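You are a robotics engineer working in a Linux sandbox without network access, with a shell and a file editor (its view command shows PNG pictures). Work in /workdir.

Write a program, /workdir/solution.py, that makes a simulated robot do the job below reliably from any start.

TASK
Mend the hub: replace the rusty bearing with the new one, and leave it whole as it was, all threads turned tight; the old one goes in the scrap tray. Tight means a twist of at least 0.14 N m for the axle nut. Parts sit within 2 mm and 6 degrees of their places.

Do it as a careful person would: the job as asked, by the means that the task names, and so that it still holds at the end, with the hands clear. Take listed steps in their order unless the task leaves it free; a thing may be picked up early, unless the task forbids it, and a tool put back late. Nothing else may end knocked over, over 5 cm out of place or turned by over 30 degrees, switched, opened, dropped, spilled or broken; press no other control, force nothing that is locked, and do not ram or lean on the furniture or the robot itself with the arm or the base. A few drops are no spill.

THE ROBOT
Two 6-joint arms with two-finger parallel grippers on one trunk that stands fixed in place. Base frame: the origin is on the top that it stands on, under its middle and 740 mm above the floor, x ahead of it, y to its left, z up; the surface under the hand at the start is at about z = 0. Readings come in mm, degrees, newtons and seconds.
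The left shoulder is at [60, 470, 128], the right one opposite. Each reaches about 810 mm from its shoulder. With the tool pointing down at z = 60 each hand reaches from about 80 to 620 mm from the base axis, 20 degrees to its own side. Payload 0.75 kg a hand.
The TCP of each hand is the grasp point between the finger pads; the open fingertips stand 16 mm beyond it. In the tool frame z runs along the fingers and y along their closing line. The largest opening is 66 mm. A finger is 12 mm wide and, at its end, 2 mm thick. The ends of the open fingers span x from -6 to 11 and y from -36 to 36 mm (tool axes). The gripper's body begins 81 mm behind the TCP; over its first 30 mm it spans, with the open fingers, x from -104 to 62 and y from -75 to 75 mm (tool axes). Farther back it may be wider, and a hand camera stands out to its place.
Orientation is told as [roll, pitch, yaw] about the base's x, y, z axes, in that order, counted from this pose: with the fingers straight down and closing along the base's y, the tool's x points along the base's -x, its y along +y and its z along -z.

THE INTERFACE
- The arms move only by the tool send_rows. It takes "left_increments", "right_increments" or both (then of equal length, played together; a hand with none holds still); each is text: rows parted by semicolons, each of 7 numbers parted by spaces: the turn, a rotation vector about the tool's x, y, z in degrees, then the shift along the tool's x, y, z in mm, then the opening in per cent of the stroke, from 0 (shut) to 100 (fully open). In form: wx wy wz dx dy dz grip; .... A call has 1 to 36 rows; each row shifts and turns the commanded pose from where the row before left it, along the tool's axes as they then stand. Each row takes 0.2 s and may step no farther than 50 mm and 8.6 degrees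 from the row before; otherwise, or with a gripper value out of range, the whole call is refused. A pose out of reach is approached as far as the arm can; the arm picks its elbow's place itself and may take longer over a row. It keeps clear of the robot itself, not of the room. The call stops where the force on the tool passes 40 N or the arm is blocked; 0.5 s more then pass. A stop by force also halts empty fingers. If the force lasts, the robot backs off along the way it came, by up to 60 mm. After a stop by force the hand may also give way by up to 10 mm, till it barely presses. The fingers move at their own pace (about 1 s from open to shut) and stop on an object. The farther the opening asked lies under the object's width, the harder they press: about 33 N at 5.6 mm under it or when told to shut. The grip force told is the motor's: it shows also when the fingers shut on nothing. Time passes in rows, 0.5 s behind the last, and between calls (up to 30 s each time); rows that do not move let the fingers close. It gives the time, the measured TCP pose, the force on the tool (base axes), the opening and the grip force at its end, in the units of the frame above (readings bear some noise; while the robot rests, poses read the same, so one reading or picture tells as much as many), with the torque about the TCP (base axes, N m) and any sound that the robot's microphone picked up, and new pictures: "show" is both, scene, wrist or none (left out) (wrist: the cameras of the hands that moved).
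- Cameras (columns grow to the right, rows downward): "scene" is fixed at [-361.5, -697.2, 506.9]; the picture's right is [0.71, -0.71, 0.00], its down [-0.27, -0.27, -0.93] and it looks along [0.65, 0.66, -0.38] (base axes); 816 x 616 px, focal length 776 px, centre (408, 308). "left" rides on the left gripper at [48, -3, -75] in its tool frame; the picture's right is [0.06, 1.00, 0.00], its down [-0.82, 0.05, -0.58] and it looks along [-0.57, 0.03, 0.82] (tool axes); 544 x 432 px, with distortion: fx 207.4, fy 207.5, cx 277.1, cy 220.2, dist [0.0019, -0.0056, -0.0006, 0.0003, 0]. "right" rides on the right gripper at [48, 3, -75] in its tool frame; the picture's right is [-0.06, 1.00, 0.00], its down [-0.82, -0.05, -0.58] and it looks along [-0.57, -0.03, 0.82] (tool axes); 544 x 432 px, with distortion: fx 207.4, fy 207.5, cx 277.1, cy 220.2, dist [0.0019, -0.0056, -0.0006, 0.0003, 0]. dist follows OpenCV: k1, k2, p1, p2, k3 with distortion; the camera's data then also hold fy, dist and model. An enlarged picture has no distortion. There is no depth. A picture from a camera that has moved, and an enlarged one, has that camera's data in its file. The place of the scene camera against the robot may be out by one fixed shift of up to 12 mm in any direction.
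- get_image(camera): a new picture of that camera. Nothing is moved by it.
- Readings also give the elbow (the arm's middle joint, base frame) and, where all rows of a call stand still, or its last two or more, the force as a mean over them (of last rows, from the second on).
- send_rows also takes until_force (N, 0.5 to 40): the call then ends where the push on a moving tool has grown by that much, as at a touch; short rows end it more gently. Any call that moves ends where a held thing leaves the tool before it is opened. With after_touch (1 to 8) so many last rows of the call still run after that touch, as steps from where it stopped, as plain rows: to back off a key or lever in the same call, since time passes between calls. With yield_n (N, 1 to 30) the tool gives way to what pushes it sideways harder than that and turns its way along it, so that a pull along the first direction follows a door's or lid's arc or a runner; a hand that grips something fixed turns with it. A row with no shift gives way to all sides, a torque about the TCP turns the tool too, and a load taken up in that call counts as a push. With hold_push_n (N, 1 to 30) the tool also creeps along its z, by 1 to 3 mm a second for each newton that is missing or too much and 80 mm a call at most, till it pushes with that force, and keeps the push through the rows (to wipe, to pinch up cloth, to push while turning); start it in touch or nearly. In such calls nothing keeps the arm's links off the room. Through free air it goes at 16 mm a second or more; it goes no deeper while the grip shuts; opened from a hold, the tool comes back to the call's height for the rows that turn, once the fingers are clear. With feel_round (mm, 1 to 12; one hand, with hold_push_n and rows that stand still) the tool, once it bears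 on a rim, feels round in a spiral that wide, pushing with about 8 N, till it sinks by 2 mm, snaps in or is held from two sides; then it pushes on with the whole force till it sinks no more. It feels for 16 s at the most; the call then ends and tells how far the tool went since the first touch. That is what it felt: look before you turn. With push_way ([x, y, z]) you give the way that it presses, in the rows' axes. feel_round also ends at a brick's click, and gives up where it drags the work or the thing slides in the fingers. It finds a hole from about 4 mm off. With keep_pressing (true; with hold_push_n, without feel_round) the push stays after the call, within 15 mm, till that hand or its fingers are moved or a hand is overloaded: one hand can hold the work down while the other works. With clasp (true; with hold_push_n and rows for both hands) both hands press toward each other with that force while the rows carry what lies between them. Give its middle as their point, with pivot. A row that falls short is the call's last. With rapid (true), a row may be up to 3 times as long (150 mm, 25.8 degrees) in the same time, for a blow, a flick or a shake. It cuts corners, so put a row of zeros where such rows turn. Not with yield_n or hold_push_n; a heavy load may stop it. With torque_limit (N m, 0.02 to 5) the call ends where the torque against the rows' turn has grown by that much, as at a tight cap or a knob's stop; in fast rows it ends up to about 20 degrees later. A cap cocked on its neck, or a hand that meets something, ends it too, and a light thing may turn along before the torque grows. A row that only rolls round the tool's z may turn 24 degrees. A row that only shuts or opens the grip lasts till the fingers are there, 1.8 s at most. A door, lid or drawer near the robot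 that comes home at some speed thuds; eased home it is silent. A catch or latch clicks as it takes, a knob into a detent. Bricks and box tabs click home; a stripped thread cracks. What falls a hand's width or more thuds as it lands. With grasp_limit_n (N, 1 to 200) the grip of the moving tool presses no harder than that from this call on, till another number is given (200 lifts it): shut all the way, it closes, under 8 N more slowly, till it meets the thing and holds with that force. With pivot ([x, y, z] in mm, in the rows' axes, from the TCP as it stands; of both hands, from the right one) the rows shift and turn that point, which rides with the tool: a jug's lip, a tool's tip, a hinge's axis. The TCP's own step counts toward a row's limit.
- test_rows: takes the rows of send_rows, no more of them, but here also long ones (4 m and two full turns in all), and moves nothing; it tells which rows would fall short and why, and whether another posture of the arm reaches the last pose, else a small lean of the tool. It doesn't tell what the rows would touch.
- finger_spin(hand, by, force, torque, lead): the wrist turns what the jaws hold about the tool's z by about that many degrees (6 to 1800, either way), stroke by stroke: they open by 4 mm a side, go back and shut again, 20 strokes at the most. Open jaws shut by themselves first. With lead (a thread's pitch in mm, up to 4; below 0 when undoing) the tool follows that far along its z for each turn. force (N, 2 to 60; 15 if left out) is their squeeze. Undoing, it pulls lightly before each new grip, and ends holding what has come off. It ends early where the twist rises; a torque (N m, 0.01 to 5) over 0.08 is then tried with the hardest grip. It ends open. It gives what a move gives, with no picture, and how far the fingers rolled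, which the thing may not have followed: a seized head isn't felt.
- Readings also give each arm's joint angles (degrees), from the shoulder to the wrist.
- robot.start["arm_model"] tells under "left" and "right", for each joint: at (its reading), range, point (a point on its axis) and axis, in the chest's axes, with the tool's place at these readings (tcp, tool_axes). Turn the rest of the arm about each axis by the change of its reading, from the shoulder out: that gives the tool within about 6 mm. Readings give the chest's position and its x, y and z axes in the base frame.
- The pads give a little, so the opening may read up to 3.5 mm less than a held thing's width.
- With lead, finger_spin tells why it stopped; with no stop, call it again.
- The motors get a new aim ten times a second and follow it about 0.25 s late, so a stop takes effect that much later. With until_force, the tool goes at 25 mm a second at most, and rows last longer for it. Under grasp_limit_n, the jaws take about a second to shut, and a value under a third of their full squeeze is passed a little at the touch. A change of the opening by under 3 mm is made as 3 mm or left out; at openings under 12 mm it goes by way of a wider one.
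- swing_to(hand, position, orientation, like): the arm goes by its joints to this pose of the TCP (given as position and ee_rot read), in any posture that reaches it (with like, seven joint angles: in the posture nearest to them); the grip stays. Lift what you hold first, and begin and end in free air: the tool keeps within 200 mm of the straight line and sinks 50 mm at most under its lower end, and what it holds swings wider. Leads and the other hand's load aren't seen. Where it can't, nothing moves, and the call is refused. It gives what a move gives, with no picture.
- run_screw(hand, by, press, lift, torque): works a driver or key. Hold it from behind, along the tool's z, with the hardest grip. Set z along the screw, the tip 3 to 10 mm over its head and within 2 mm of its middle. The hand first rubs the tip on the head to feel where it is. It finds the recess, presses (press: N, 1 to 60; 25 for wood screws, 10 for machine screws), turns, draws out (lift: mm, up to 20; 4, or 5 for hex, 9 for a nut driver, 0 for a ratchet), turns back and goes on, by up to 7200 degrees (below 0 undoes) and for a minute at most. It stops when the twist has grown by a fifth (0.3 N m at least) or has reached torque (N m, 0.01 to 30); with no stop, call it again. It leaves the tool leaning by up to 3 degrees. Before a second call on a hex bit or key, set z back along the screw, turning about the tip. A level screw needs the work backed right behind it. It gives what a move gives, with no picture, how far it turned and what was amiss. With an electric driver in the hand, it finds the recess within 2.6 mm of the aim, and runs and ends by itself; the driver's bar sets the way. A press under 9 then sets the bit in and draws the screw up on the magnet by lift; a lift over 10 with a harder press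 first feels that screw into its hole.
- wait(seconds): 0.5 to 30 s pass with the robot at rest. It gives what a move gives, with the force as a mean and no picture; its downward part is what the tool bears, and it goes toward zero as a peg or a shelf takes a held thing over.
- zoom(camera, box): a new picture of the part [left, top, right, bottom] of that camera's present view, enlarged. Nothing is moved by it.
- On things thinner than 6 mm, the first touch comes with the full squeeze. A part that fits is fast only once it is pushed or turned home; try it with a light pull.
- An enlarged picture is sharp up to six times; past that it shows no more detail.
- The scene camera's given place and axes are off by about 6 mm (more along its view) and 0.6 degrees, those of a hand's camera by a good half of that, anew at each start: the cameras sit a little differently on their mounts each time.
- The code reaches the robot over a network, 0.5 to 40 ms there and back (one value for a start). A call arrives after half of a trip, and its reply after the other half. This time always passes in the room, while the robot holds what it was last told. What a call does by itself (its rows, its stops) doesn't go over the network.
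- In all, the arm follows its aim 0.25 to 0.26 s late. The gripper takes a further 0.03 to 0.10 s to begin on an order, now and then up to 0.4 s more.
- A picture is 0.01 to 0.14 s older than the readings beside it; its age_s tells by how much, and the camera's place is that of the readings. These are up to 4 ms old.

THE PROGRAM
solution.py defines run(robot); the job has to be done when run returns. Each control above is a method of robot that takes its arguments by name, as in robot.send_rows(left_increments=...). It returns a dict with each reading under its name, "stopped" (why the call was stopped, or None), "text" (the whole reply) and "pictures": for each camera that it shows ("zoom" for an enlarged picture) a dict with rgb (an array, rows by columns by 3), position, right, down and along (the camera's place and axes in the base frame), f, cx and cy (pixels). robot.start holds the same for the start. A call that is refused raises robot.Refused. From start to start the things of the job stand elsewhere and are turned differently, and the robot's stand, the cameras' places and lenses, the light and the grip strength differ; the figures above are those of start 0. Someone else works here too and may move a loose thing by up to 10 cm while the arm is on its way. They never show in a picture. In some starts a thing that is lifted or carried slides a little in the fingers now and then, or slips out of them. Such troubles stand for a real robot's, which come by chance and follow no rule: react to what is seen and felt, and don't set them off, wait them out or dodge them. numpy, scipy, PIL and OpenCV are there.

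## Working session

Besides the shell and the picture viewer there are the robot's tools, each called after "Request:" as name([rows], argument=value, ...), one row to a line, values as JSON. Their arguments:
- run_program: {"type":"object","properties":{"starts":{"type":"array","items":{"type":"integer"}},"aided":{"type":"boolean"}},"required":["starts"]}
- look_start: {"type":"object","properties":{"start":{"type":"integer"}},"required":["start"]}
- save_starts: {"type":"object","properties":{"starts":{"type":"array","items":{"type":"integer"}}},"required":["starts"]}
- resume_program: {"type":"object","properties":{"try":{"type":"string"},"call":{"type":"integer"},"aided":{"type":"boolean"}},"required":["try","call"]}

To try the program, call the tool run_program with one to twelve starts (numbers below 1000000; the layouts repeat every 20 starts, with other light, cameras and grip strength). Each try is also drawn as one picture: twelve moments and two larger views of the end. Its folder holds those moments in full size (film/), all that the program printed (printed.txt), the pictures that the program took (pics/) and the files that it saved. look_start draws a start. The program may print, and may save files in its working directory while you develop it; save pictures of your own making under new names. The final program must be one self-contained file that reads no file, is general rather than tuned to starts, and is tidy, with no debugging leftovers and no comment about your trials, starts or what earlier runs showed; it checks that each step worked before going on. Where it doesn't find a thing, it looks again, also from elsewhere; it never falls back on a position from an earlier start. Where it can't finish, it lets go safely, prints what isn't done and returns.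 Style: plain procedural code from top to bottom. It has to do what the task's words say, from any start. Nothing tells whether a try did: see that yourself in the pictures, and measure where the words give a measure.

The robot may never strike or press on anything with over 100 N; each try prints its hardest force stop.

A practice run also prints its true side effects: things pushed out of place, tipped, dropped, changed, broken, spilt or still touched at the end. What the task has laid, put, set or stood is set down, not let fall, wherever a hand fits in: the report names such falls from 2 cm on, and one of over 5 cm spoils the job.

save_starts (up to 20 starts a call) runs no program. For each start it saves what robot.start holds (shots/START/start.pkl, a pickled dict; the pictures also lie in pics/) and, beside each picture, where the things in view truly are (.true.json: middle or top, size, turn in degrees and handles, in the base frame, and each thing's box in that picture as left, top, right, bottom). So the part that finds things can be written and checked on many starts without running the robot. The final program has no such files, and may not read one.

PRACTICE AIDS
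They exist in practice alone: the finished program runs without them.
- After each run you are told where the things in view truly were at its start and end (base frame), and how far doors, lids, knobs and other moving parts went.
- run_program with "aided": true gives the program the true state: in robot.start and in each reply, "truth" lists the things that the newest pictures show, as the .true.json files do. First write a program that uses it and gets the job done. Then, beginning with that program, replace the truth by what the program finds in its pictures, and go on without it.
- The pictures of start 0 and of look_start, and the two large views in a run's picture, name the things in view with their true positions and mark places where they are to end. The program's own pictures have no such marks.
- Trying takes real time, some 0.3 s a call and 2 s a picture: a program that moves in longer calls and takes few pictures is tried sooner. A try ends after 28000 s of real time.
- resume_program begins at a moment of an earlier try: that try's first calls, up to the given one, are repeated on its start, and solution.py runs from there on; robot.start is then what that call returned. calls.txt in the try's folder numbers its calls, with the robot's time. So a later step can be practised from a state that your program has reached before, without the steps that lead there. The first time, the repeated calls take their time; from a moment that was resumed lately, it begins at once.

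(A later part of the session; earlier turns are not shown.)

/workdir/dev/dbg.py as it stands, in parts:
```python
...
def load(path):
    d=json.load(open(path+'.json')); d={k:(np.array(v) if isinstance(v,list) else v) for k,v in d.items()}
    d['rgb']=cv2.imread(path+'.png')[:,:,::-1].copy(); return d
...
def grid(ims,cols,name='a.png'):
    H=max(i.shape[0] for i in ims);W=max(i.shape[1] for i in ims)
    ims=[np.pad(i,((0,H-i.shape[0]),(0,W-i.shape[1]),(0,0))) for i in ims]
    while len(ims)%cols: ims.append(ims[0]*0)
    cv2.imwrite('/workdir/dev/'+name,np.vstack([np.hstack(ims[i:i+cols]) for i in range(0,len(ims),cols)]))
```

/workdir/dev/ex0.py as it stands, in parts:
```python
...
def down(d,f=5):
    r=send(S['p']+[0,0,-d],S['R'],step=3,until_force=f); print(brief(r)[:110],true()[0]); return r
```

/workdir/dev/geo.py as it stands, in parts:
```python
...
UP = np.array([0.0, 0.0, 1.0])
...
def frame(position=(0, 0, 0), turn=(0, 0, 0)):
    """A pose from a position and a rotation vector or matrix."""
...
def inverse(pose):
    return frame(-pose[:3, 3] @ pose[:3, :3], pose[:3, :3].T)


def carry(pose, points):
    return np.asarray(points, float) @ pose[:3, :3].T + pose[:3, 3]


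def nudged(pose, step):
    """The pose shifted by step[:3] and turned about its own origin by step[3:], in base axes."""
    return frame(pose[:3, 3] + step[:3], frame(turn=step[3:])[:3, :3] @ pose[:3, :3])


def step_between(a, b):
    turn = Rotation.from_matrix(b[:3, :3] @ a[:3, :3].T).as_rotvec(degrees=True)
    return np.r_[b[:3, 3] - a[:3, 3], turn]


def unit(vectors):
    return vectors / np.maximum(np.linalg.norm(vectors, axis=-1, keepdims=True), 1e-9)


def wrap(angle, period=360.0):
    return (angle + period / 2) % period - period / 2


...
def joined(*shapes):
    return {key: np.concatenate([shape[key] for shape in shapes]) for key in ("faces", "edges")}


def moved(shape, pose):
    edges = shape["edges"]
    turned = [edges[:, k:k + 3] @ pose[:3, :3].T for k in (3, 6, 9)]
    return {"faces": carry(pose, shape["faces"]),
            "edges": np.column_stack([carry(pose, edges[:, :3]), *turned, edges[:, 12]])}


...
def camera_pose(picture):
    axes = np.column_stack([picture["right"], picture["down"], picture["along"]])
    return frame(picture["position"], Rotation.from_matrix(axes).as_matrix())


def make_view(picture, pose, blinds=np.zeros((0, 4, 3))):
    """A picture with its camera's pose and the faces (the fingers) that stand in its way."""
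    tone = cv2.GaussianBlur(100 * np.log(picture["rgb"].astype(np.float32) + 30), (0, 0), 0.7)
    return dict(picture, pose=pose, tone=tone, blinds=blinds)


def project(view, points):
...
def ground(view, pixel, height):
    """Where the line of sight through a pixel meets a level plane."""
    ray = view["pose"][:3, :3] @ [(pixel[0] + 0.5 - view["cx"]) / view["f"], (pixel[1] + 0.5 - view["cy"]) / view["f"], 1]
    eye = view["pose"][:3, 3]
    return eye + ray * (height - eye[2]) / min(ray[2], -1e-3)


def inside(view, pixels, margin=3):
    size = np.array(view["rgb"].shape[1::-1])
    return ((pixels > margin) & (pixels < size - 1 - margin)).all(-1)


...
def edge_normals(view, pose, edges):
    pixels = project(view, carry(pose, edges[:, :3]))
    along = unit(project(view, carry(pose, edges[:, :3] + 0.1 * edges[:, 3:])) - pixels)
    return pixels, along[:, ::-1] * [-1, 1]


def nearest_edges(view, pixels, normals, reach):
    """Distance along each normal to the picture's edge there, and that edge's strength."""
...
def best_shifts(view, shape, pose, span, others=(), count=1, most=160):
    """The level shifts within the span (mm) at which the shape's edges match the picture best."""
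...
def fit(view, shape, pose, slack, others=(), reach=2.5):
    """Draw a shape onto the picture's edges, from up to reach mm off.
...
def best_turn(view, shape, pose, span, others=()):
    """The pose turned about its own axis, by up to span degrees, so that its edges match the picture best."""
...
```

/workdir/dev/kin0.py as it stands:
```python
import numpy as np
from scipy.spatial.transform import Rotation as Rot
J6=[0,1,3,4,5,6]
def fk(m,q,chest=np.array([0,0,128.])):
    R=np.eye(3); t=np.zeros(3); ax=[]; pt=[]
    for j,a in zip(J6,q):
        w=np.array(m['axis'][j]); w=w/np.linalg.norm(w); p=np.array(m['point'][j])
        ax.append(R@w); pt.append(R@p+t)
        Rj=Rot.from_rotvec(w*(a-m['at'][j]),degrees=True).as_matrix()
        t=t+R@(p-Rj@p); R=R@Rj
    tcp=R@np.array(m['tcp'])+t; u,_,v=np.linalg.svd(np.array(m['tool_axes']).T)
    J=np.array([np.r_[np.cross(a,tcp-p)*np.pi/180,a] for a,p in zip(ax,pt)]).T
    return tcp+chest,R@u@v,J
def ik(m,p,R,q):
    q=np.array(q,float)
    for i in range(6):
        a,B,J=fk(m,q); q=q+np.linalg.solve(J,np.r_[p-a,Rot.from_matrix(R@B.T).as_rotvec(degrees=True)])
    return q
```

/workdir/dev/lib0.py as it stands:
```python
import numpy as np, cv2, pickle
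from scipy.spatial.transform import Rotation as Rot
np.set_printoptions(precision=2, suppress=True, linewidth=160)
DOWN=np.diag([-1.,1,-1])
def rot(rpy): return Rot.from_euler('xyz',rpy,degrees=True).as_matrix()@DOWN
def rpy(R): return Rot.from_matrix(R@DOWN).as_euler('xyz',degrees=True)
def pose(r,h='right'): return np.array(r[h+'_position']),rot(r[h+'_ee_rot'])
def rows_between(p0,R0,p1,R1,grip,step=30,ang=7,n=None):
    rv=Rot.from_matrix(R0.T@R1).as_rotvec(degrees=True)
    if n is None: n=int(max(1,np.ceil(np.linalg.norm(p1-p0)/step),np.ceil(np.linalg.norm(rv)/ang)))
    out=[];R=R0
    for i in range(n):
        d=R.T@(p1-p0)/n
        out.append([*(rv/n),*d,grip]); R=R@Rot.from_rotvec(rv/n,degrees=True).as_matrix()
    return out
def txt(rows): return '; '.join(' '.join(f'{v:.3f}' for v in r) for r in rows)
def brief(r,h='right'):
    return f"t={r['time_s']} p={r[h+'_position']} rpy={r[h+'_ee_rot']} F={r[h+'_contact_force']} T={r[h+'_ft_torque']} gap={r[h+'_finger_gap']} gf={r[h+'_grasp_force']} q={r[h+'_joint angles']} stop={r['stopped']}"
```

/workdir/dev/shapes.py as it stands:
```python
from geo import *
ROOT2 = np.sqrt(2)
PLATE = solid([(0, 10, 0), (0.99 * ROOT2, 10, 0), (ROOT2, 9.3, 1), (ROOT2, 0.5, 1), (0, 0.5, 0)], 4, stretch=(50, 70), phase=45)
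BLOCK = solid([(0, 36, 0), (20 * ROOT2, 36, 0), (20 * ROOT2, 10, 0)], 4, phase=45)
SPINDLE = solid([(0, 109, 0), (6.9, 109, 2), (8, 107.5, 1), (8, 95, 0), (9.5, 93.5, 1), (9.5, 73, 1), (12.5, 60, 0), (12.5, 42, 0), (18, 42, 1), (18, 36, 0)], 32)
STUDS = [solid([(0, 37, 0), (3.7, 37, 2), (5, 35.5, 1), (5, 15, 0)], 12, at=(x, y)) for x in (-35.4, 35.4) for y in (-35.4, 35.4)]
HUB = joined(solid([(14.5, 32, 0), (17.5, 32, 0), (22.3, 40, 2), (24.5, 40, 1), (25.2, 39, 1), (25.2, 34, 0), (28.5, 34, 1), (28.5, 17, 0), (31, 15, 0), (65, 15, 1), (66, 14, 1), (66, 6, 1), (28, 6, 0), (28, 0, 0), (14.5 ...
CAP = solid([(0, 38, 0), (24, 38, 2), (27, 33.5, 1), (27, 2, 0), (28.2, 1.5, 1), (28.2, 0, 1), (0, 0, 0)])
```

```bash
cd /workdir/dev; cat > c4.py <<'EOF'
from dbg import *
from kin0 import *
from lib0 import pose as rpose
D=pickle.load(open('cal.pkl','rb'))
def FK(m,q):
    p,R,J=fk(m,q); return frame(p,R),J
import sys
def feats(q,J):
    a=np.radians(q); up=np.sin(a[1]); fore=np.sin(a[1]+a[2])
    return up,fore,J[2,1],J[2,2]
for mode in ('none','flex','flex2','back','flexz'):
 print(mode)
 for s,(hub,m,res) in D.items():
    data=[];prev=None;sg=np.zeros(6)
    for i,(r,v,p,q,mt) in enumerate(res):
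        T=frame(*rpose(r)); qq=np.array(r['right_joint angles'])[J6]
        if prev is not None: sg=np.where(np.abs(qq-prev)>1,np.sign(qq-prev),sg)
        prev=qq
        if q<0.5: continue
        C=v['pose']; M=inverse(T)@C
        data.append((i,T,qq,M,inverse(p)@C,FK(m,qq),sg.copy()))
    M0=data[0][3]
    def model(x,d):
        i,T,qq,M,Ch,(F,J),sg=d
        dq=np.r_[x[:5],0]; up,fore,l1,l2=feats(qq,J)
        if mode in('flex','flexz'): dq=dq+np.r_[0,x[12]*(-l1-5.5),x[13]*(-l2-5.5),0,0,0]
        if mode=='flex2': dq=dq+np.r_[0,x[12]*up+x[14]*(fore-1),x[13]*(fore-1),0,0,0]
        if mode=='back': dq=dq+np.r_[0,x[12]*(-l1-5.5),x[13]*(-l2-5.5),0,0,0]+sg*x[14:20]
        F2,_=FK(m,qq+dq)
        o=F2@inverse(F)@T@M0@frame(x[6:9],x[9:12])
        if mode=='flexz': o=nudged(o,x[14:20]*[1,1,1,0,0,0])
        return o
    def resid(x,raw=False):
        o=[]
        for d in data:
            H=model(x,d)@inverse(d[4])   # hub as seen
            e=step_between(frame(hub+[0,0,80]),H@frame((0,0,80)))
            o.append(e if raw else e*[1,1,1,2,2,1])
        return np.array(o) if raw else np.r_[np.ravel(o),x*.01]
    sol=least_squares(resid,np.zeros(20),loss='soft_l1')
    R=resid(sol.x,True)
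    print(s,'dq',sol.x[:5],'mount',sol.x[6:9],'x',sol.x[12:],'rms',np.median(np.abs(R),0)*1.5)
EOF
python3 c4.py
```

```text
none
15 dq [ 1.31  0.66  0.08 -2.98 -1.  ] mount [-0.54  6.99 -1.55] x [0. 0. 0. 0. 0. 0. 0. 0.] rms [0.44 0.74 0.98 0.27 0.22 0.71]
22 dq [ 0.15  0.38  0.52 -1.94 -0.4 ] mount [-1.69  2.55 -2.6 ] x [0. 0. 0. 0. 0. 0. 0. 0.] rms [0.33 0.37 1.01 0.26 0.18 0.41]
43 dq [-1.14  0.59  0.33 -0.21  1.  ] mount [ -1.18   3.9  -14.44] x [0. 0. 0. 0. 0. 0. 0. 0.] rms [0.35 1.16 0.82 0.33 0.44 0.77]
64 dq [-1.33 -0.03  0.5   1.05  1.13] mount [-0.79  6.22 -7.1 ] x [0. 0. 0. 0. 0. 0. 0. 0.] rms [0.57 0.99 1.05 0.28 0.2  0.79]
1 dq [-1.26 -0.9   2.23  4.73 -1.68] mount [ 1.38  3.74 -0.05] x [0. 0. 0. 0. 0. 0. 0. 0.] rms [0.98 0.41 1.15 0.24 0.12 0.4 ]
29 dq [-0.73 -0.28  1.12  1.44 -0.66] mount [ 2.24  3.36 -1.94] x [0. 0. 0. 0. 0. 0. 0. 0.] rms [0.42 0.49 0.87 0.26 0.18 0.63]
flex
15 dq [ 1.32  0.62 -0.3  -2.97 -0.71] mount [-0.54  6.04 -0.47] x [-0.04 -0.33  0.    0.    0.    0.    0.    0.  ] rms [0.46 0.76 0.99 0.23 0.25 0.73]
22 dq [ 0.19  0.5   0.29 -1.98 -0.22] mount [-1.77  1.92 -2.31] x [-0.08 -0.17  0.    0.    0.    0.    0.    0.  ] rms [0.25 0.46 1.25 0.18 0.17 0.35]
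43 dq [-1.12  0.63  0.49 -0.24  0.85] mount [ -1.24   4.13 -15.36] x [-0.05  0.11  0.    0.    0.    0.    0.    0.  ] rms [0.32 1.08 1.02 0.34 0.45 0.77]
64 dq [-1.32 -0.06  0.08  1.03  1.47] mount [-0.85  5.18 -5.82] x [ 0.01 -0.28  0.    0.    0.    0.    0.    0.  ] rms [0.57 0.88 0.97 0.22 0.24 0.72]
1 dq [-1.28 -1.18  1.8   4.73 -1.24] mount [1.36 2.48 2.25] x [ 0.12 -0.26  0.    0.    0.    0.    0.    0.  ] rms [0.68 0.3  0.97 0.26 0.13 0.41]
29 dq [-0.71 -0.36  0.78  1.41 -0.38] mount [ 2.22  2.52 -0.71] x [ 0.03 -0.27  0.    0.    0.    0.    0.    0.  ] rms [0.47 0.45 0.86 0.25 0.21 0.59]
flex2
15 dq [ 1.27  0.6   1.03 -3.02 -2.07] mount [-0.46  9.96 -6.21] x [-0.49  4.81 -9.16  0.    0.    0.    0.    0.  ] rms [0.5  0.74 1.08 0.2  0.3  0.65]
22 dq [ 0.18  0.47  0.77 -1.99 -0.69] mount [-1.77  3.31 -4.42] x [-0.48  1.13 -2.93  0.    0.    0.    0.    0.  ] rms [0.31 0.38 1.2  0.18 0.2  0.39]
43 dq [-1.24  0.31  5.98 -0.23 -4.93] mount [ -0.8   21.41 -38.44] x [ -0.96  39.54 -51.46   0.     0.     0.     0.     0.  ] rms [0.61 0.76 1.27 0.44 0.47 1.05]
64 dq [-1.3  -0.03  1.68  1.   -0.12] mount [ -0.81   9.78 -12.7 ] x [-0.06  4.51 -7.72  0.    0.    0.    0.    0.  ] rms [0.58 0.64 0.75 0.23 0.24 0.8 ]
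1 dq [-1.26 -1.07  2.34  4.73 -1.76] mount [1.33 4.   0.01] x [ 0.59  0.96 -2.62  0.    0.    0.    0.    0.  ] rms [0.91 0.26 0.98 0.25 0.15 0.4 ]
29 dq [-0.71 -0.33  1.11  1.41 -0.65] mount [ 2.22  3.33 -1.92] x [ 0.11 -0.12 -1.52  0.    0.    0.    0.    0.  ] rms [0.42 0.41 0.82 0.28 0.23 0.6 ]
back
15 dq [ 1.36  0.55 -0.56 -2.96 -0.5 ] mount [-0.42  5.57  0.46] x [-0.   -0.55  0.08 -0.08  0.07  0.1   0.08  0.17] rms [0.35 0.46 0.57 0.22 0.28 0.73]
22 dq [ 0.23  0.39 -0.   -2.01  0.03] mount [-1.67  1.33 -1.23] x [-0.03 -0.36  0.06 -0.11  0.11  0.02  0.11  0.13] rms [0.35 0.4  0.55 0.27 0.23 0.45]
43 dq [-1.13  0.71  1.43 -0.23  0.03] mount [ -1.07   6.68 -18.76] x [-0.    0.75 -0.04  0.07  0.17  0.    0.23 -0.04] rms [0.41 1.03 0.64 0.21 0.43 0.94]
64 dq [-1.32 -0.13  0.05  1.03  1.48] mount [-0.71  5.22 -5.65] x [ 0.03 -0.29  0.08 -0.04  0.11 -0.    0.07 -0.04] rms [0.41 0.83 0.6  0.31 0.25 0.72]
1 dq [-1.31 -1.25  1.43  4.75 -0.9 ] mount [1.48 1.5  3.56] x [ 0.19 -0.41  0.2  -0.08  0.12 -0.08  0.09 -0.02] rms [1.11 0.23 0.57 0.26 0.12 0.48]
29 dq [-0.74 -0.41  0.75  1.47 -0.38] mount [ 2.34  2.69 -0.64] x [ 0.05 -0.36  0.12 -0.04  0.07 -0.06  0.08 -0.08] rms [0.26 0.38 0.5  0.26 0.18 0.7 ]
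flexz
15 dq [ 1.05  1.2  -0.92 -3.   -0.66] mount [-0.63  2.8   4.51] x [-0.13 -0.29 -3.17 -2.38  5.85  0.    0.    0.  ] rms [0.33 0.42 0.97 0.19 0.25 0.52]
22 dq [ 0.64  1.03  0.13 -1.93 -0.48] mount [-1.42 -9.11 13.52] x [-0.15 -0.08  1.88 -2.57 21.25  0.    0.    0.  ] rms [0.4  0.3  1.16 0.15 0.18 0.47]
43 dq [ 0.44  1.93 -0.78 -0.07  0.62] mount [ -0.18 -73.66  96.39] x [ -0.33   0.28   5.26  -6.   136.47   0.     0.     0.  ] rms [0.46 0.51 0.76 0.26 0.35 1.17]
64 dq [-0.38  0.57 -0.33  1.08  1.28] mount [-0.07  1.79 -0.61] x [-0.07 -0.21  5.37 -4.82  7.67  0.    0.    0.  ] rms [0.23 0.7  1.01 0.27 0.22 0.38]
1 dq [-1.09  0.93  0.25  4.7  -1.5 ] mount [ 1.59 -6.31 14.47] x [-0.14 -0.07 -0.02 -9.57 18.57  0.    0.    0.  ] rms [0.33 0.33 0.72 0.26 0.15 0.44]
29 dq [-0.29  0.53  0.11  1.45 -0.49] mount [ 2.52  4.49 -3.26] x [-0.08 -0.18  1.45 -4.9  -1.76  0.    0.    0.  ] rms [0.24 0.44 0.79 0.23 0.2  0.57]
```

```bash
cd /workdir/dev; cat > c5.py <<'EOF'
from dbg import *
ims=[]
for s in (15,1):
    hub,m,log,zs=pickle.load(open(f'../runs/012_start{s}/log.pkl','rb'))
    ims.append(cv2.convertScaleAbs(zs[0]['rgb'][:,:,::-1],alpha=1.8)); ims.append(cv2.convertScaleAbs(log[10][1]['rgb'][:,:,::-1],alpha=1.8))
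grid(ims,2)
L=pickle.load(open('../runs/003_start15/log.pkl','rb'))
print(type(L),len(L)); 
for x in L: print(type(x), [type(y) for y in x] if isinstance(x,(tuple,list)) else list(x)[:5])
EOF
python3 c5.py | head -20
```

```text
<class 'list'> 13
<class 'dict'> ['stopped', 'text', 'time_s', 'left_position', 'left_ee_rot']
<class 'dict'> ['stopped', 'text', 'time_s', 'left_position', 'left_ee_rot']
<class 'dict'> ['stopped', 'text', 'time_s', 'left_position', 'left_ee_rot']
<class 'dict'> ['stopped', 'text', 'time_s', 'left_position', 'left_ee_rot']
<class 'dict'> ['stopped', 'text', 'time_s', 'left_position', 'left_ee_rot']
<class 'dict'> ['stopped', 'text', 'time_s', 'left_position', 'left_ee_rot']
<class 'dict'> ['stopped', 'text', 'time_s', 'left_position', 'left_ee_rot']
<class 'dict'> ['stopped', 'text', 'time_s', 'left_position', 'left_ee_rot']
<class 'dict'> ['stopped', 'text', '2.47 times; it has an f, cx and cy of its own', 'truth', 'pictures']
<class 'dict'> ['stopped', 'text', 'time_s', 'left_position', 'left_ee_rot']
<class 'dict'> ['stopped', 'text', '2.47 times; it has an f, cx and cy of its own', 'truth', 'pictures']
<class 'dict'> ['stopped', 'text', 'time_s', 'left_position', 'left_ee_rot']
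<class 'dict'> ['stopped', 'text', '2.47 times; it has an f, cx and cy of its own', 'truth', 'pictures']
```

View /workdir/dev/a.png

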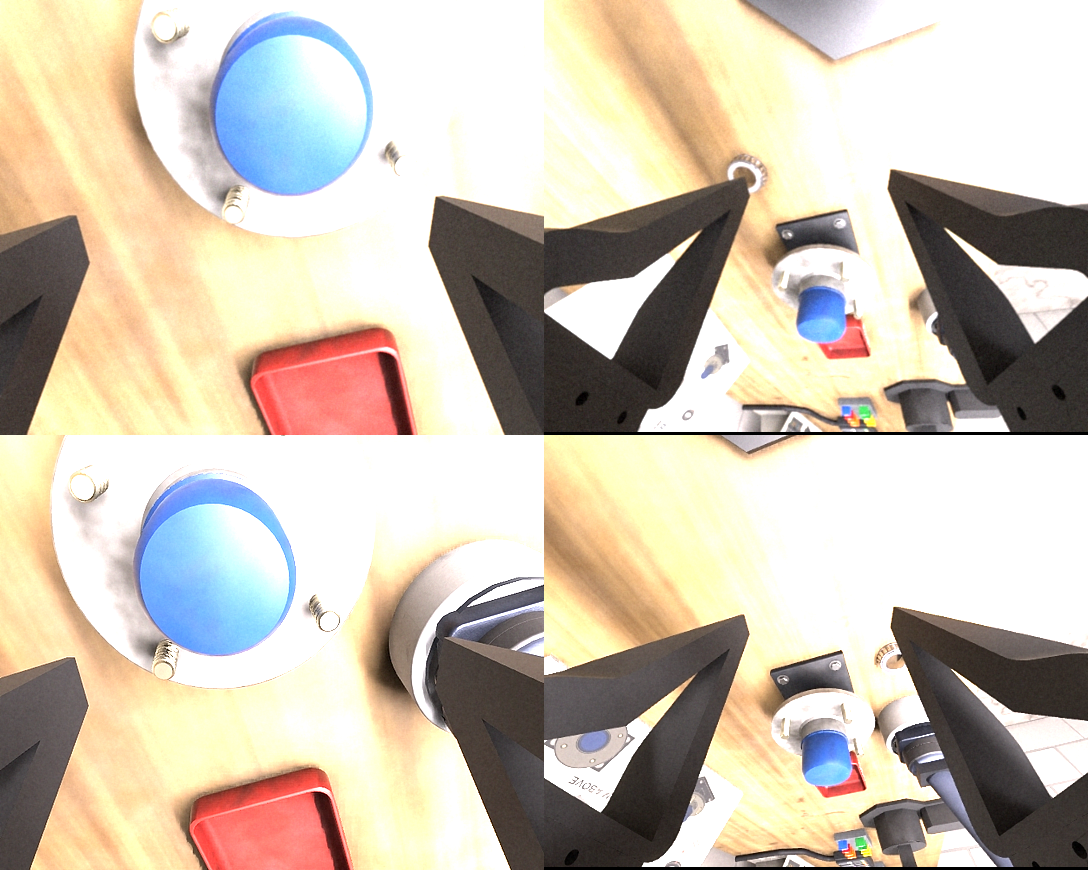

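```bash
cd /workdir/dev; cat > c6.py <<'EOF'
from dbg import *
from kin0 import *
from lib0 import pose as rpose
D=pickle.load(open('cal.pkl','rb'))
def FK(m,q):
    p,R,J=fk(m,q); return frame(p,R)
L=pickle.load(open('../runs/003_start15/log.pkl','rb'))
shots={s:[] for s in D}
for i in (8,10,12):
    r=L[i-1]; pic=L[i]['pictures']['zoom']; print(r['right_finger_gap'],pic['f'])
    shots[15].append((pic,inverse(frame(*rpose(r)))@camera_pose(pic),r['right_finger_gap']))
M0={}
for s in D:
    hub,m,log,zs=pickle.load(open(f'../runs/012_start{s}/log.pkl','rb'))
    Ms=[inverse(frame(*rpose(r)))@camera_pose(p) for r,p in log]
    M0[s]=nudged(Ms[0],np.mean([step_between(Ms[0],M) for M in Ms],0))
    shots[s].append((zs[0],None,66))
    for k in (10,4,17): shots[s].append((log[k][1],None,66))
def lines(f,gap):
    xa,ya,xb,yb,xc,yc,xd,yd,za=f
    out=[]
    for sg in(-1,1):
        P=lambda x,y,z: np.array([x,sg*(gap/2+y),z])
        A,B,C,Dd=P(xa,ya,za),P(xb,yb,16),P(xc,yc,-30),P(xd,yd,-30)
        A0=P(xa,yb,16)
        for a,b,n,t0 in((A0,B,8,.2),(A,C,16,.06),(B,Dd,16,.06)):
            for t in np.linspace(t0,.85,n): out.append(np.r_[a+(b-a)*t,unit(b-a)])
    return np.array(out)
f0=np.array([7.5,1.5,-2.7,.5,17,6.5,-8.6,.5,16])
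SS=list(D)
x=np.r_[f0,np.zeros(len(SS)*12)]
def mount(x,k): return nudged(M0[SS[k]],x[9+12*k:15+12*k])
data={}
for s,(hub,m,res) in D.items():
    data[s]=[]
    for i,(r,v,p,q,mt) in enumerate(res):
        if q<0.5 or i not in(0,1,2,3,4,5,6,8,21): continue
        qq=np.array(r['right_joint angles'])[J6]; T=frame(*rpose(r)); qq=ik(m,T[:3,3],T[:3,:3],qq)
        data[s].append((qq,inverse(p)@v['pose']))
views={s:[make_view(p,np.eye(4)) for p,_,_ in shots[s]] for s in SS}
for reach in (8,5,3,2,1.5):
    obs=[]
    for k,s in enumerate(SS):
        for (pic,_,gap),v in zip(shots[s],views[s]):
            v['pose']=mount(x,k); e=lines(x[:9],gap); px,n=edge_normals(v,np.eye(4),e)
            sc=pic['f']/207
            off,st=nearest_edges(v,px,n,reach*sc)
            w=inside(v,px,6)*np.clip((st-8)/15,0,1)/sc**.5
            if gap<5: w[:8]=0;w[24:48]=0;w[64:]=0
            obs.append((k,v,gap,n,(px*n).sum(1)+off,w))
    def resid(x,split=False):
        o=[];h=[]
        for k,v,gap,n,aim,w in obs:
            v['pose']=mount(x,k); o.append(w*((project(v,lines(x[:9],gap)[:,:3])*n).sum(1)-aim)/.3)
        for k,s in enumerate(SS):
            hub,m,_=D[s]; H=[FK(m,q+x[15+12*k:21+12*k])@mount(x,k)@inverse(Ch)@frame((0,0,100)) for q,Ch in data[s]]
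            E=np.array([step_between(H[0],a) for a in H]); E-=E.mean(0); h.append((E/[.3,.3,.4,.2,.2,.6]).ravel())
        if split: return o,h
        p=x[9:].reshape(-1,12)/[2,2,2.5,.35,.35,.35,1,1,1,3,2,3]
        return np.r_[np.concatenate(o),np.concatenate(h),p.ravel(),(x[:9]-f0)/np.r_[[3]*8,.01]]
    x=least_squares(resid,x,loss='soft_l1',max_nfev=6).x
    o,h=resid(x,True)
    print(reach,x[:9],np.array([np.sqrt((a**2).mean()) for a in o]),np.array([a.std() for a in h]))
print(x[9:].reshape(-1,12))
EOF
time python3 c6.py
```

```text
65.9 512.5
32.9 512.5
0.0 512.5
8 [ 8.18  1.61 -2.66  0.93 17.53  6.65 -8.71  0.34 16.01] [ 4.5  12.78  5.02  5.6   8.55  7.93  7.2   6.01  7.97  6.96  7.78 19.11 13.92 14.57 13.95 11.    7.52  5.52  6.78  7.56  5.62  6.4   5.37  9.43  7.44  6.2
  8.57] [4.2  1.64 5.36 1.76 3.92 2.36]
5 [ 8.41  1.71 -2.6   0.98 17.75  6.73 -8.72  0.36 16.01] [ 4.06  7.   15.02  5.5   4.32  2.44  4.37  4.75  6.92  6.37  7.29  8.73  6.75  7.05  7.11 10.5   6.85  6.81  7.13  8.86  6.8   6.42  6.52  8.19  6.98  7.45
  7.67] [5.54 1.54 5.96 1.72 3.89 2.19]
3 [ 8.48  1.74 -2.63  1.03 17.77  6.74 -8.77  0.3  16.  ] [4.14 7.17 2.18 5.02 4.26 3.21 4.5  3.91 3.91 3.92 5.01 4.73 4.6  4.35 4.27 5.9  4.36 4.92 3.85 7.78 5.83 5.59 5.79 6.16 5.36 4.09 5.11] [5.37 1.5  6.32 1.7  3.94 1.93]
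2 [ 8.48  1.74 -2.63  1.05 17.78  6.74 -8.76  0.31 16.  ] [3.17 4.89 1.7  2.58 4.17 2.71 3.74 3.32 3.05 3.04 3.66 2.51 2.84 2.66 2.88 3.   3.5  3.91 3.27 4.23 3.84 3.77 3.78 2.68 3.2  2.53 3.12] [5.36 1.49 6.34 1.7  3.96 1.84]
1.5 [ 8.52  1.69 -2.72  1.05 18.12  6.88 -8.84  0.33 16.  ] [3.06 4.7  0.89 2.16 1.75 3.9  2.51 2.21 1.72 1.84 1.66 1.68 1.99 1.53 1.75 1.07 1.22 1.25 1.06 2.26 2.29 2.15 2.23 2.34 2.01 1.6  1.82] [4.93 1.45 6.23 2.03 3.41 1.81]
[[-1.58  0.52 -0.03 -0.64 -1.25 -0.46  0.   -0.    0.   -0.13  0.04  0.  ]
 [-0.28 -0.23  0.77  0.12  0.25  0.2  -0.   -0.    0.   -0.09  0.    0.  ]
 [ 0.87  0.73 -0.44 -0.79  1.12 -0.07 -0.01  0.    0.01 -0.08  0.05  0.01]
 [ 0.63 -0.49 -1.43  0.56 -0.59  0.45 -0.    0.    0.    0.06  0.02 -0.  ]
 [-1.57 -0.04  1.33 -0.6  -0.31 -0.05  0.    0.    0.    0.11 -0.05 -0.  ]
 [-0.22  0.18 -0.2  -0.55 -0.25 -0.36 -0.   -0.   -0.    0.08  0.01  0.  ]]
real	0m47.820s
user	0m48.749s
sys	0m0.404s
```

```bash
cd /workdir/dev; python3 - <<'EOF'
s=open('c6.py').read()
s=s.replace("for reach in (8,5,3,2,1.5):","for reach in (14,10,6,3,2,1.5):")
s=s.replace("    x=least_squares(resid,x,loss='soft_l1',max_nfev=6).x\n","""    for it in range(2):
        r0=resid(x); J=np.array([(resid(x+d)-r0)/.01 for d in np.eye(len(x))*.01]).T; dx=np.zeros(len(x))
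        for k in range(12):
            r=r0+J@dx; w=1/(1+(r/(reach*1.0))**2); w[-len(x):]=1
            dx=-np.linalg.solve(J.T*w@J,J.T@(w*r0))
        x=x+dx
""")
s=s.replace("np.array([np.sqrt((a**2).mean()) for a in o])","np.array([np.median(np.abs(a)) for a in o]).round(1)")
open('c6.py','w').write(s)
EOF
time python3 c6.py
```

```text
65.9 512.5
32.9 512.5
0.0 512.5
14 [ 10.25  -2.23  -1.89   0.02  21.62   2.   -15.34   3.08  16.  ] [4.6 3.2 0.  3.8 4.7 3.4 4.4 0.9 1.4 1.3 1.4 1.9 2.2 2.1 2.1 2.9 2.3 1.9 2.9 1.7 1.6 1.3 1.4 1.6 1.6 1.8 1.9] [5.71 2.44 4.82 3.33 0.75 1.57]
10 [  7.93   0.62  -2.17   0.24  23.06  -0.04 -14.84   2.7   16.  ] [0.6 2.5 0.  0.6 1.1 0.9 1.1 1.  0.4 0.7 0.9 1.4 0.6 0.9 0.8 0.5 0.8 0.7 0.6 0.5 0.5 0.5 0.6 0.9 0.4 0.7 0.6] [1.69 0.84 1.48 0.89 0.88 0.65]
6 [  8.24   0.52  -2.01   0.12  22.64   1.27 -16.63   3.59  16.  ] [0.5 2.  0.  0.3 1.2 0.9 1.  0.9 0.4 0.5 0.9 1.4 0.8 1.  1.1 0.6 0.8 0.8 0.6 0.8 0.4 0.5 0.4 0.9 0.4 0.6 0.5] [1.25 0.77 1.74 1.03 0.7  0.73]
3 [  8.71  -0.76  -1.86   0.04  20.19  10.25 -17.74   4.13  16.  ] [0.4 0.8 0.  0.4 1.  0.6 0.7 0.8 0.4 0.4 0.8 1.3 0.7 0.6 0.7 0.7 0.7 0.7 0.5 0.4 0.2 0.3 0.2 0.6 0.3 0.4 0.3] [0.93 0.76 0.91 0.76 0.7  0.77]
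2 [  8.76  -0.82  -1.82  -0.    17.88  18.59 -18.19   4.36  16.  ] [0.3 0.5 0.  0.4 0.9 0.4 0.8 0.6 0.4 0.4 0.7 1.1 0.8 0.6 0.6 0.7 0.6 0.5 0.4 0.3 0.3 0.3 0.3 0.6 0.2 0.3 0.3] [0.75 0.72 0.79 0.66 0.7  0.73]
1.5 [  8.56   0.02  -1.81  -0.01  17.41  20.2  -18.11   4.32  16.  ] [0.2 0.6 0.  0.3 0.8 0.5 0.7 0.6 0.4 0.4 0.5 1.1 0.8 0.5 0.5 0.7 0.5 0.6 0.4 0.2 0.3 0.3 0.3 0.5 0.3 0.3 0.3] [0.71 0.72 0.77 0.63 0.71 0.71]
[[-4.87  2.05  1.48  0.16  0.54 -0.17 -0.01  0.03  0.07 -2.8  -0.08 -1.31]
 [-1.28 -0.03  3.74  0.27  0.45  0.15  0.01  0.14  0.44 -1.62  0.1  -1.27]
 [ 4.26  0.17 -5.08  0.14  0.83  0.23  0.01 -0.03  0.29 -0.04  1.79 -0.95]
 [-1.5  -1.75 -3.26  0.35 -0.05 -0.35  0.    0.09  0.08  1.25  1.52  0.18]
 [-3.5   0.65  4.14  0.04  0.53 -0.13  0.    0.05  0.06  5.51 -1.1  -0.71]
 [-2.07  1.12  2.21  0.03  0.48 -0.08  0.01  0.07  0.1   1.69 -0.29 -0.92]]
real	0m38.191s
user	0m39.378s
sys	0m0.288s
```

```bash
cd /workdir/dev; cat > arm.py <<'EOF'
from geo import *
from shapes import *

# ---------------------------------------------------------------- the right arm

DOWN = np.diag([-1.0, 1.0, -1.0])
JOINTS = [0, 1, 3, 4, 5, 6]
FRICTION = np.array([0.30, 0.50, 0.50, 0.17, 0.16, 0.20])  # degrees by which each joint trails its command
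rig = SimpleNamespace()


def read_pose(reply, hand):
    turn = Rotation.from_euler("xyz", reply[hand + "_ee_rot"], degrees=True).as_matrix()
    return frame(reply[hand + "_position"], turn @ DOWN)


def upright(position, yaw):
    """The tool pointing straight down."""
    return frame(position, frame(turn=(0, 0, yaw))[:3, :3] @ DOWN)


def heading(position):
    """The yaw at which the wrist is not rolled when the tool stands at this position."""
    return np.degrees(np.arctan2(position[1] - rig.shoulder[1], position[0] - rig.shoulder[0]))


def yaw_of(tool):
    return heading(tool[:3, 3]) + wrap(np.degrees(np.arctan2(-tool[1, 0], -tool[0, 0])) - heading(tool[:3, 3]))


def chain(joints):
    """The tool's pose at these joint angles, and how it changes with each of them."""
    pose, axes, points = frame(rig.chest), [], []
    for axis, point, angle in zip(rig.axes, rig.points, joints - rig.rest):
        axes.append(pose[:3, :3] @ axis)
        points.append(carry(pose, point))
        turn = cv2.Rodrigues(axis * np.radians(angle))[0]
        pose = pose @ frame(point - turn @ point, turn)
    pose = pose @ rig.rest_tool
    return pose, np.hstack([np.radians(np.cross(axes, pose[:3, 3] - points)), axes]).T


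def joints_for(goal, joints):
    for _ in range(30):
        pose, gains = chain(joints)
        change = np.linalg.lstsq(gains, step_between(pose, goal), rcond=1e-4)[0]
        joints = joints + change / max(1, np.abs(change).max() / 20)
        if np.abs(change).max() < 0.05:
            break
    return joints


def note(reply):
    """Take in a reading; rig.tool is where the tool truly is."""
    rig.reply, rig.gap = reply, reply["right_finger_gap"]
    rig.joints = joints_for(read_pose(reply, "right"), np.array(reply["right_joint angles"])[JOINTS])
    rig.tool = chain(rig.joints + rig.zero)[0]


def connect(robot):
    model, picture = robot.start["arm_model"]["right"], robot.start["pictures"]["right"]
    rig.robot, rig.chest = robot, np.array(robot.start["chest position"])
    rig.axes, rig.points = unit(np.array(model["axis"])[JOINTS]), np.array(model["point"])[JOINTS]
    rig.rest, rig.limits = np.array(model["at"])[JOINTS], np.array(model["range"])[JOINTS].T
    rig.rest_tool = frame(model["tcp"], Rotation.from_matrix(np.transpose(model["tool_axes"])).as_matrix())
    rig.shoulder = rig.chest + rig.points[1]
    rig.command = read_pose(robot.start, "right")
    rig.lens, rig.mount = picture, inverse(rig.command) @ camera_pose(picture)
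    rig.zero, rig.grip = np.zeros(6), 100
    rig.lead = np.outer([-1, 1], FRICTION)
    note(robot.start)


def rows_through(poses, grip):
    rows = []
    for a, b in zip(poses, poses[1:]):
        step = step_between(np.eye(4), inverse(a) @ b)
        rows.append(" ".join(f"{value:.3f}" for value in (*step[3:], *step[:3], grip)))
    return "; ".join(rows)


def line(start, goal, pace, turn_pace=6.0):
    """Poses in even steps along the straight way to the goal."""
    step = step_between(start, goal)
    count = int(np.ceil(max(np.linalg.norm(step[:3]) / pace, np.linalg.norm(step[3:]) / turn_pace, 0.1)))
    return [nudged(start, step * (k + 1) / count) for k in range(count)]


def play(commands, **options):
    """Send commanded poses; returns why the arm stopped, if it did."""
    for k in range(0, len(commands), 36):
        batch = [rig.command] + commands[k:k + 36]
        note(rig.robot.send_rows(right_increments=rows_through(batch, rig.grip), **options))
        rig.command = batch[-1]
        if rig.reply["stopped"]:
            rig.command = read_pose(rig.reply, "right")
            return rig.reply["stopped"]
    return None


def follow(poses, **options):
    """Lead the tool through true poses, each joint commanded ahead by what sag and friction take."""
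    joints, commands = rig.joints, [rig.command]
    for pose in poses:
        aim = joints_for(pose, joints + rig.zero) - rig.zero
        rig.way, joints = np.sign(aim - joints) * (np.abs(aim - joints) > 0.07), aim
        ahead = rig.lead.mean(0) + rig.way * (rig.lead[1] - rig.lead[0]) / 2
        commands += line(commands[-1], chain(aim + ahead)[0], 48, 8.4)
    stopped = play(commands[1:], **options)
    rig.behind = joints - rig.joints
    return stopped


def learn_lead(both_ways):
    """Correct the joints' lead by how far they stayed behind in a free move."""
    change = 0.8 * np.clip(rig.behind, -1.5, 1.5)
    rig.lead += change * np.where([rig.way < 0, rig.way > 0], 1, 1 if both_ways else 0.3) * (rig.way != 0)
    half = np.clip((rig.lead[1] - rig.lead[0]) / 2, 0.3 * FRICTION, 2.5 * FRICTION)
    rig.lead = rig.lead.mean(0) + np.outer([-1, 1], half)


def off_by(goal):
    """How far the fingertips are from where the goal has them: a degree counts as a millimetre."""
    tip = frame((0, 0, 16))
    return np.abs(step_between(rig.tool @ tip, goal @ tip)).max()


def move(goal, within=2.0, pace=25.0):
    """Go straight to a pose through free air and creep up on it."""
    for attempt in range(12):
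        stopped = follow(line(rig.tool, goal, pace))
        if stopped or off_by(goal) > 25:
            raise RuntimeError(f"the arm did not get through ({stopped or 'it fell short'})")
        learn_lead(attempt == 0)
        if off_by(goal) < within * (1 + attempt / 8):
            break
    return attempt


def fingers(gap):
    faces = finger_faces(gap)
    return {"faces": faces, "edges": finger_edges(gap)}


def look(at=None, size=0.0):
    """A picture from the hand, enlarged round a place so that it spans size mm."""
    camera = rig.tool @ rig.mount
    if at is None:
        picture = rig.robot.get_image(camera="right")["pictures"]["right"]
    else:
        limit = np.array(rig.lens["rgb"].shape[1::-1])
        half = np.clip(0.5 * size * rig.lens["f"] / np.linalg.norm(at - camera[:3, 3]), 45, 215) * limit / limit[1]
        middle = np.clip(project(dict(rig.lens, pose=camera), at), half, limit - half)
        box = [int(value) for value in (*(middle - half), *(middle + half))]
        picture = rig.robot.zoom(camera="right", box=box)["pictures"]["zoom"]
    return make_view(picture, camera, carry(rig.tool, finger_faces(rig.gap)))


def measure_mount():
    """Find the camera's true place on the gripper from the outline of the open fingers."""
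    view = dict(look(carry(rig.tool, (0, 0, 10)), 95), blinds=np.zeros((0, 4, 3)))
    shape, found = {"faces": view["blinds"], "edges": finger_edges(66)}, []
    for shift in best_shifts(view, shape, rig.tool, 8, count=3):
        found.append(fit(view, shape, nudged(rig.tool, np.r_[shift, 0, 0, 0]), [4, 4, 4, 0.3, 0.3, 0.3], reach=4))
    pose, share, _ = max(found, key=lambda entry: entry[1])
    if share > 0.7:
        rig.mount = inverse(pose) @ view["pose"]
    return share
EOF
sed -i '1i from types import SimpleNamespace\n' geo.py
cat >> shapes.py <<'EOF'
FINGER = np.array([(8.6, 0.1, 16), (23.5, 34.2, -62), (-32.3, 8.1, -70), (-1.8, 0, 16)])  # outline, from the pad's face


def finger_faces(gap):
    """What the fingers hide from the hand's camera, with a margin."""
    corners = FINGER + [(0.8, -0.6, 0.8), (1.5, 0, 0), (0, -2.5, 0), (-0.8, -0.6, 0.8)] + np.array([0, gap / 2, 0])
    return np.array([(corners * [1, side, 1])[::order] for side in (-1, 1) for order in (-1, 1)])


def finger_edges(gap):
    edges = []
    for side in (-1, 1):
        corners = (FINGER + [0, gap / 2, 0]) * [1, side, 1]
        for a, b, shares in ((0, 3, np.linspace(0.2, 0.8, 10)), (0, 1, np.linspace(0.03, 0.4, 14)), (3, 2, np.linspace(0.03, 0.4, 14))):
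            way = corners[b] - corners[a]
            edges += [np.r_[corners[a] + share * way, unit(way), UP, -UP, 1] for share in shares]
    return np.array(edges)
EOF
cat > m1.py <<'EOF'
from dbg import *
from arm import *
import arm
ref={15:[-4.87,2.05,1.48],22:[-1.28,-.03,3.74],43:[4.26,.17,-5.08],64:[-1.5,-1.75,-3.26],1:[-3.5,.65,4.14],29:[-2.07,1.12,2.21]}
for s in ref:
    hub,m,log,zs=pickle.load(open(f'../runs/012_start{s}/log.pkl','rb'))
    rig.tool=read_pose(log[0][0],'right'); M=rig.mount=inverse(rig.tool)@camera_pose(zs[0])
    arm.look=lambda *a: make_view(zs[0],camera_pose(zs[0]))
    q=measure_mount(); print(s,q,step_between(M,rig.mount),ref[s])
EOF
python3 m1.py
```

```text
15 1.0 [-4.51  2.51  1.33  0.15  0.11 -0.14] [-4.87, 2.05, 1.48]
22 1.0 [-0.01 -0.11  3.63  0.07  0.05  0.03] [-1.28, -0.03, 3.74]
43 1.0 [ 5.3  -0.53 -5.2   0.03  0.11  0.05] [4.26, 0.17, -5.08]
64 1.0 [-1.07 -1.96 -3.77  0.28 -0.01 -0.29] [-1.5, -1.75, -3.26]
1 0.7903225806451613 [-2.02  1.73  1.43 -0.13  0.07  0.28] [-3.5, 0.65, 4.14]
29 1.0 [-1.77  1.25  2.29  0.09  0.07 -0.05] [-2.07, 1.12, 2.21]
```

```bash
cd /workdir/dev; cat > survey.py <<'EOF'
from arm import *

# ---------------------------------------------------------------- finding the work

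work = SimpleNamespace()


def colour_mask(rgb, colour):
    red, green, blue = np.moveaxis(cv2.blur(rgb, (3, 3)).astype(float) + 5, -1, 0)
    if colour == "blue":
        return (blue > 1.5 * red) & (blue > 1.1 * green) & (blue > 50)
    return (red > 1.9 * green) & (red > 1.9 * blue) & (red > 50) & (green < 1.25 * blue)


def blobs(view, colour, height, least, most):
    """Places of the patches of a colour that are least to most mm across, the largest first."""
    _, _, stats, middles = cv2.connectedComponentsWithStats(colour_mask(view["rgb"], colour).astype(np.uint8))
    found = []
    for area, middle in sorted(zip(stats[1:, 4], middles[1:].tolist()), reverse=True)[:8]:
        place = ground(view, middle, height)
        across = np.sqrt(area) * carry(inverse(view["pose"]), place)[2] / view["f"]
        if least < across < most and np.linalg.norm(place - rig.shoulder) < 750:
            found.append(place)
    return found


def sight_unit(guess, doubt):
    """Measure the capped hub from where the hand is; a good sighting is kept for calibrate()."""
    view, found = look(carry(guess, (0, 0, 70)), 170 + 2 * doubt), []
    for shift in best_shifts(view, CAPPED, guess, doubt, count=3):
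        pose = fit(view, CAPPED, nudged(guess, np.r_[shift, 0, 0, 0]), [8, 8, 8, 3, 3, 1], reach=2 + doubt / 5)[0]
        found.append(fit(view, UNIT, best_turn(view, UNIT, pose, 15), [8, 8, 8, 3, 3, 4]))
    pose, share, _ = max(found, key=lambda entry: entry[1])
    if share > 0.45:
        work.sightings.append((rig.joints, inverse(view["pose"]) @ pose))
        calibrate()
    return share


def calibrate():
    """Find the joints' zero errors and the spindle's place that agree best with all sightings."""
    middle = frame((0, 0, 90))

    def misses(values):
        zero, stand = np.r_[0, values[:5]], frame((*values[5:7], 0), (0, 0, values[7]))
        errors = [step_between(stand @ middle, chain(joints + zero)[0] @ rig.mount @ seen @ middle)
                  / [1, 1, 1.5, 0.6, 0.6, 1] * 150 / np.linalg.norm((seen @ middle)[:3, 3])
                  for joints, seen in work.sightings]
        return np.r_[np.ravel(errors), values[:5] / [2, 2, 5, 4, 5]]

    joints, seen = work.sightings[-1]
    pose = chain(joints + rig.zero)[0] @ rig.mount @ seen
    first = np.r_[rig.zero[1:], pose[:2, 3], np.degrees(np.arctan2(pose[1, 0], pose[0, 0]))]
    values = least_squares(misses, first, loss="soft_l1", x_scale="jac").x
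    rig.zero, work.stand = np.r_[0, values[:5]], frame((*values[5:7], 0), (0, 0, values[7]))
    note(rig.reply)
    return misses(values)


def hover(place, height):
    """Stand the tool over a place, with the wrist not rolled."""
    position = np.r_[place[:2], height]
    return move(upright(position, heading(position)), within=6)


def park_left_hand():
    start = read_pose(rig.robot.start, "left")
    goal = frame((300, 450, max(300, start[2, 3])), start[:3, :3])
    if start[1, 3] < 350:
        raised = frame((*start[:2, 3], goal[2, 3]), start[:3, :3])
        rig.robot.send_rows(left_increments=rows_through([start] + line(start, raised, 25) + line(raised, goal, 25), 100))


def find_unit():
    work.sightings = []
    for place in ((150, -290), (200, -170), (80, -230), (260, -320), (180, -50)):
        hover(place, 270)
        measure_mount()
        for cap in blobs(look(), "blue", 108, 35, 85):
            cap[2] = 0
            hover(cap - 30 * unit((cap - rig.shoulder) * [1, 1, 0]), 230)
            for seen in blobs(look(), "blue", 110, 35, 85)[:1]:
                if sight_unit(frame(seen * [1, 1, 0]), 20) > 0.45:
                    return
    raise RuntimeError("the hub was not found")
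EOF
cat >> shapes.py <<'EOF'
CAPPED = joined(moved(HUB, frame((0, 0, 47))), moved(CAP, frame((0, 0, 81))))
UNIT = joined(CAPPED, PLATE, BLOCK)
EOF
cat > harness.py <<'EOF'
"""development wrapper: logs views, moves and state"""
import pickle,sys,time,traceback,copy
import numpy as np
np.set_printoptions(precision=2, suppress=True, linewidth=170)
import arm
from arm import *
LOG=open('log.txt','w'); VIEWS=[]; N=[0]; TRUTH={}
def say(*a):
    print(f'[{N[0]} t={rig.reply["time_s"] if hasattr(rig,"reply") else 0}]',*a,file=LOG,flush=True)
class Wrap:
    def __init__(s,r): s._r=r; s.start=r.start; s.Refused=r.Refused
    def __getattr__(s,k):
        f=getattr(s._r,k)
        def g(**kw):
            r=f(**kw); N[0]+=1
            if r.get('stopped'): say('STOPPED',r['stopped'])
            ex=[l for l in r['text'].split('\n') if not l.startswith(('left','right','chest','time_s','truth','enlarged','zoom'))]
            if ex and k=='send_rows': say('TEXT',ex)
            for t in r.get('truth') or []:
                if 'centre' in t: TRUTH[t['name']]=t
            return r
        return g
def mods(): return [m for n,m in sys.modules.items() if n in('arm','survey','job','parts','steps')]
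def patch(name,fn):
    old=[getattr(m,name) for m in mods() if hasattr(m,name)][0]; new=fn(old)
    for m in mods():
        if hasattr(m,name): setattr(m,name,new)
    return new
def pose_txt(p): return str(np.r_[p[:3,3],np.degrees(p[:2,2]*np.sign(p[2,2])),np.degrees(np.arctan2(p[1,0],p[0,0]))])
def fmt(a):
    if isinstance(a,np.ndarray) and a.shape==(4,4): return pose_txt(a)
    if isinstance(a,dict): return a.get('name','{}')
    if isinstance(a,(tuple,list)): return '('+', '.join(fmt(x) for x in a)+')'
    if isinstance(a,float): return f'{a:.2f}'
    return str(a)[:90].replace('\n','')
def trace(name,state=False):
    def deco(f):
        def g(*a,**k):
            r=f(*a,**k); say(name,fmt(a),k or '','->',fmt(r),*( ['| tool',pose_txt(rig.tool),'gap',rig.gap,'F',rig.reply['right_contact_force']] if state else [])); return r
        return g
    return patch(name,deco)
def begin(robot):
    def deco(f):
        def g(*a,**k):
            v=f(*a,**k); VIEWS.append(dict({x:y for x,y in v.items() if x!='tone'},call=N[0],tool=rig.tool,joints=rig.joints,gap=rig.gap,mount=rig.mount,truth=dict(TRUTH))); say('view',len(VIEWS)-1); return v
        return g
    patch('look',deco)
    return Wrap(robot)
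def keep(name):
    import survey
    pickle.dump(({k:v for k,v in vars(rig).items() if k!='robot'},vars(survey.work),N[0]),open(name+'.pkl','wb')); say('KEPT',name)
def restore(robot,path):
    import survey
    a,b,N[0]=pickle.load(open(path,'rb')); vars(rig).update(a); vars(survey.work).update(b); rig.robot=robot
def end(): pickle.dump(VIEWS,open('views.pkl','wb'))
EOF
cat > ../solution.py <<'EOF'
import sys
sys.path.insert(0,'/workdir/dev')
import survey, harness as H
from survey import *
def run(robot):
    robot=H.begin(robot)
    for n in ('sight_unit','measure_mount'): H.trace(n)
    H.trace('move',True)
    S=survey
    try:
        connect(robot); park_left_hand(); find_unit()
        hub=work.stand[:3,3]; u=unit((hub-rig.shoulder)*[1,1,0]); v=np.cross(UP,u)
        for a,b,z in ((0,0,165),(-130,110,190),(-170,0,160),(-110,-110,190),(20,-110,200),(110,0,230),(0,0,200)):
            hover(hub+a*u+b*v,z); S.sight_unit(work.stand,6); S.look()
            H.say(rig.zero,H.pose_txt(work.stand),rig.lead)
        H.say(calibrate()[:-5].reshape(-1,6))
        H.keep('s0')
        rng=np.random.default_rng(0)
        for k in range(8):
            p=work.stand[:3,3]+[0,0,170]+rng.normal(0,[1,10][k%2],3); S.move(upright(p,heading(p)),within=0.4)
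        for k in range(10):
            p=p-[0,0,3]; g=upright(p,heading(p)); follow([g]); learn_lead(False); H.say('step',step_between(g,rig.tool))
        for k in range(10):
            p=p+[0,0,3]; g=upright(p,heading(p)); follow([g]); learn_lead(False); H.say('step',step_between(g,rig.tool))
    finally: H.end()
EOF
```

```text
(no output)
```

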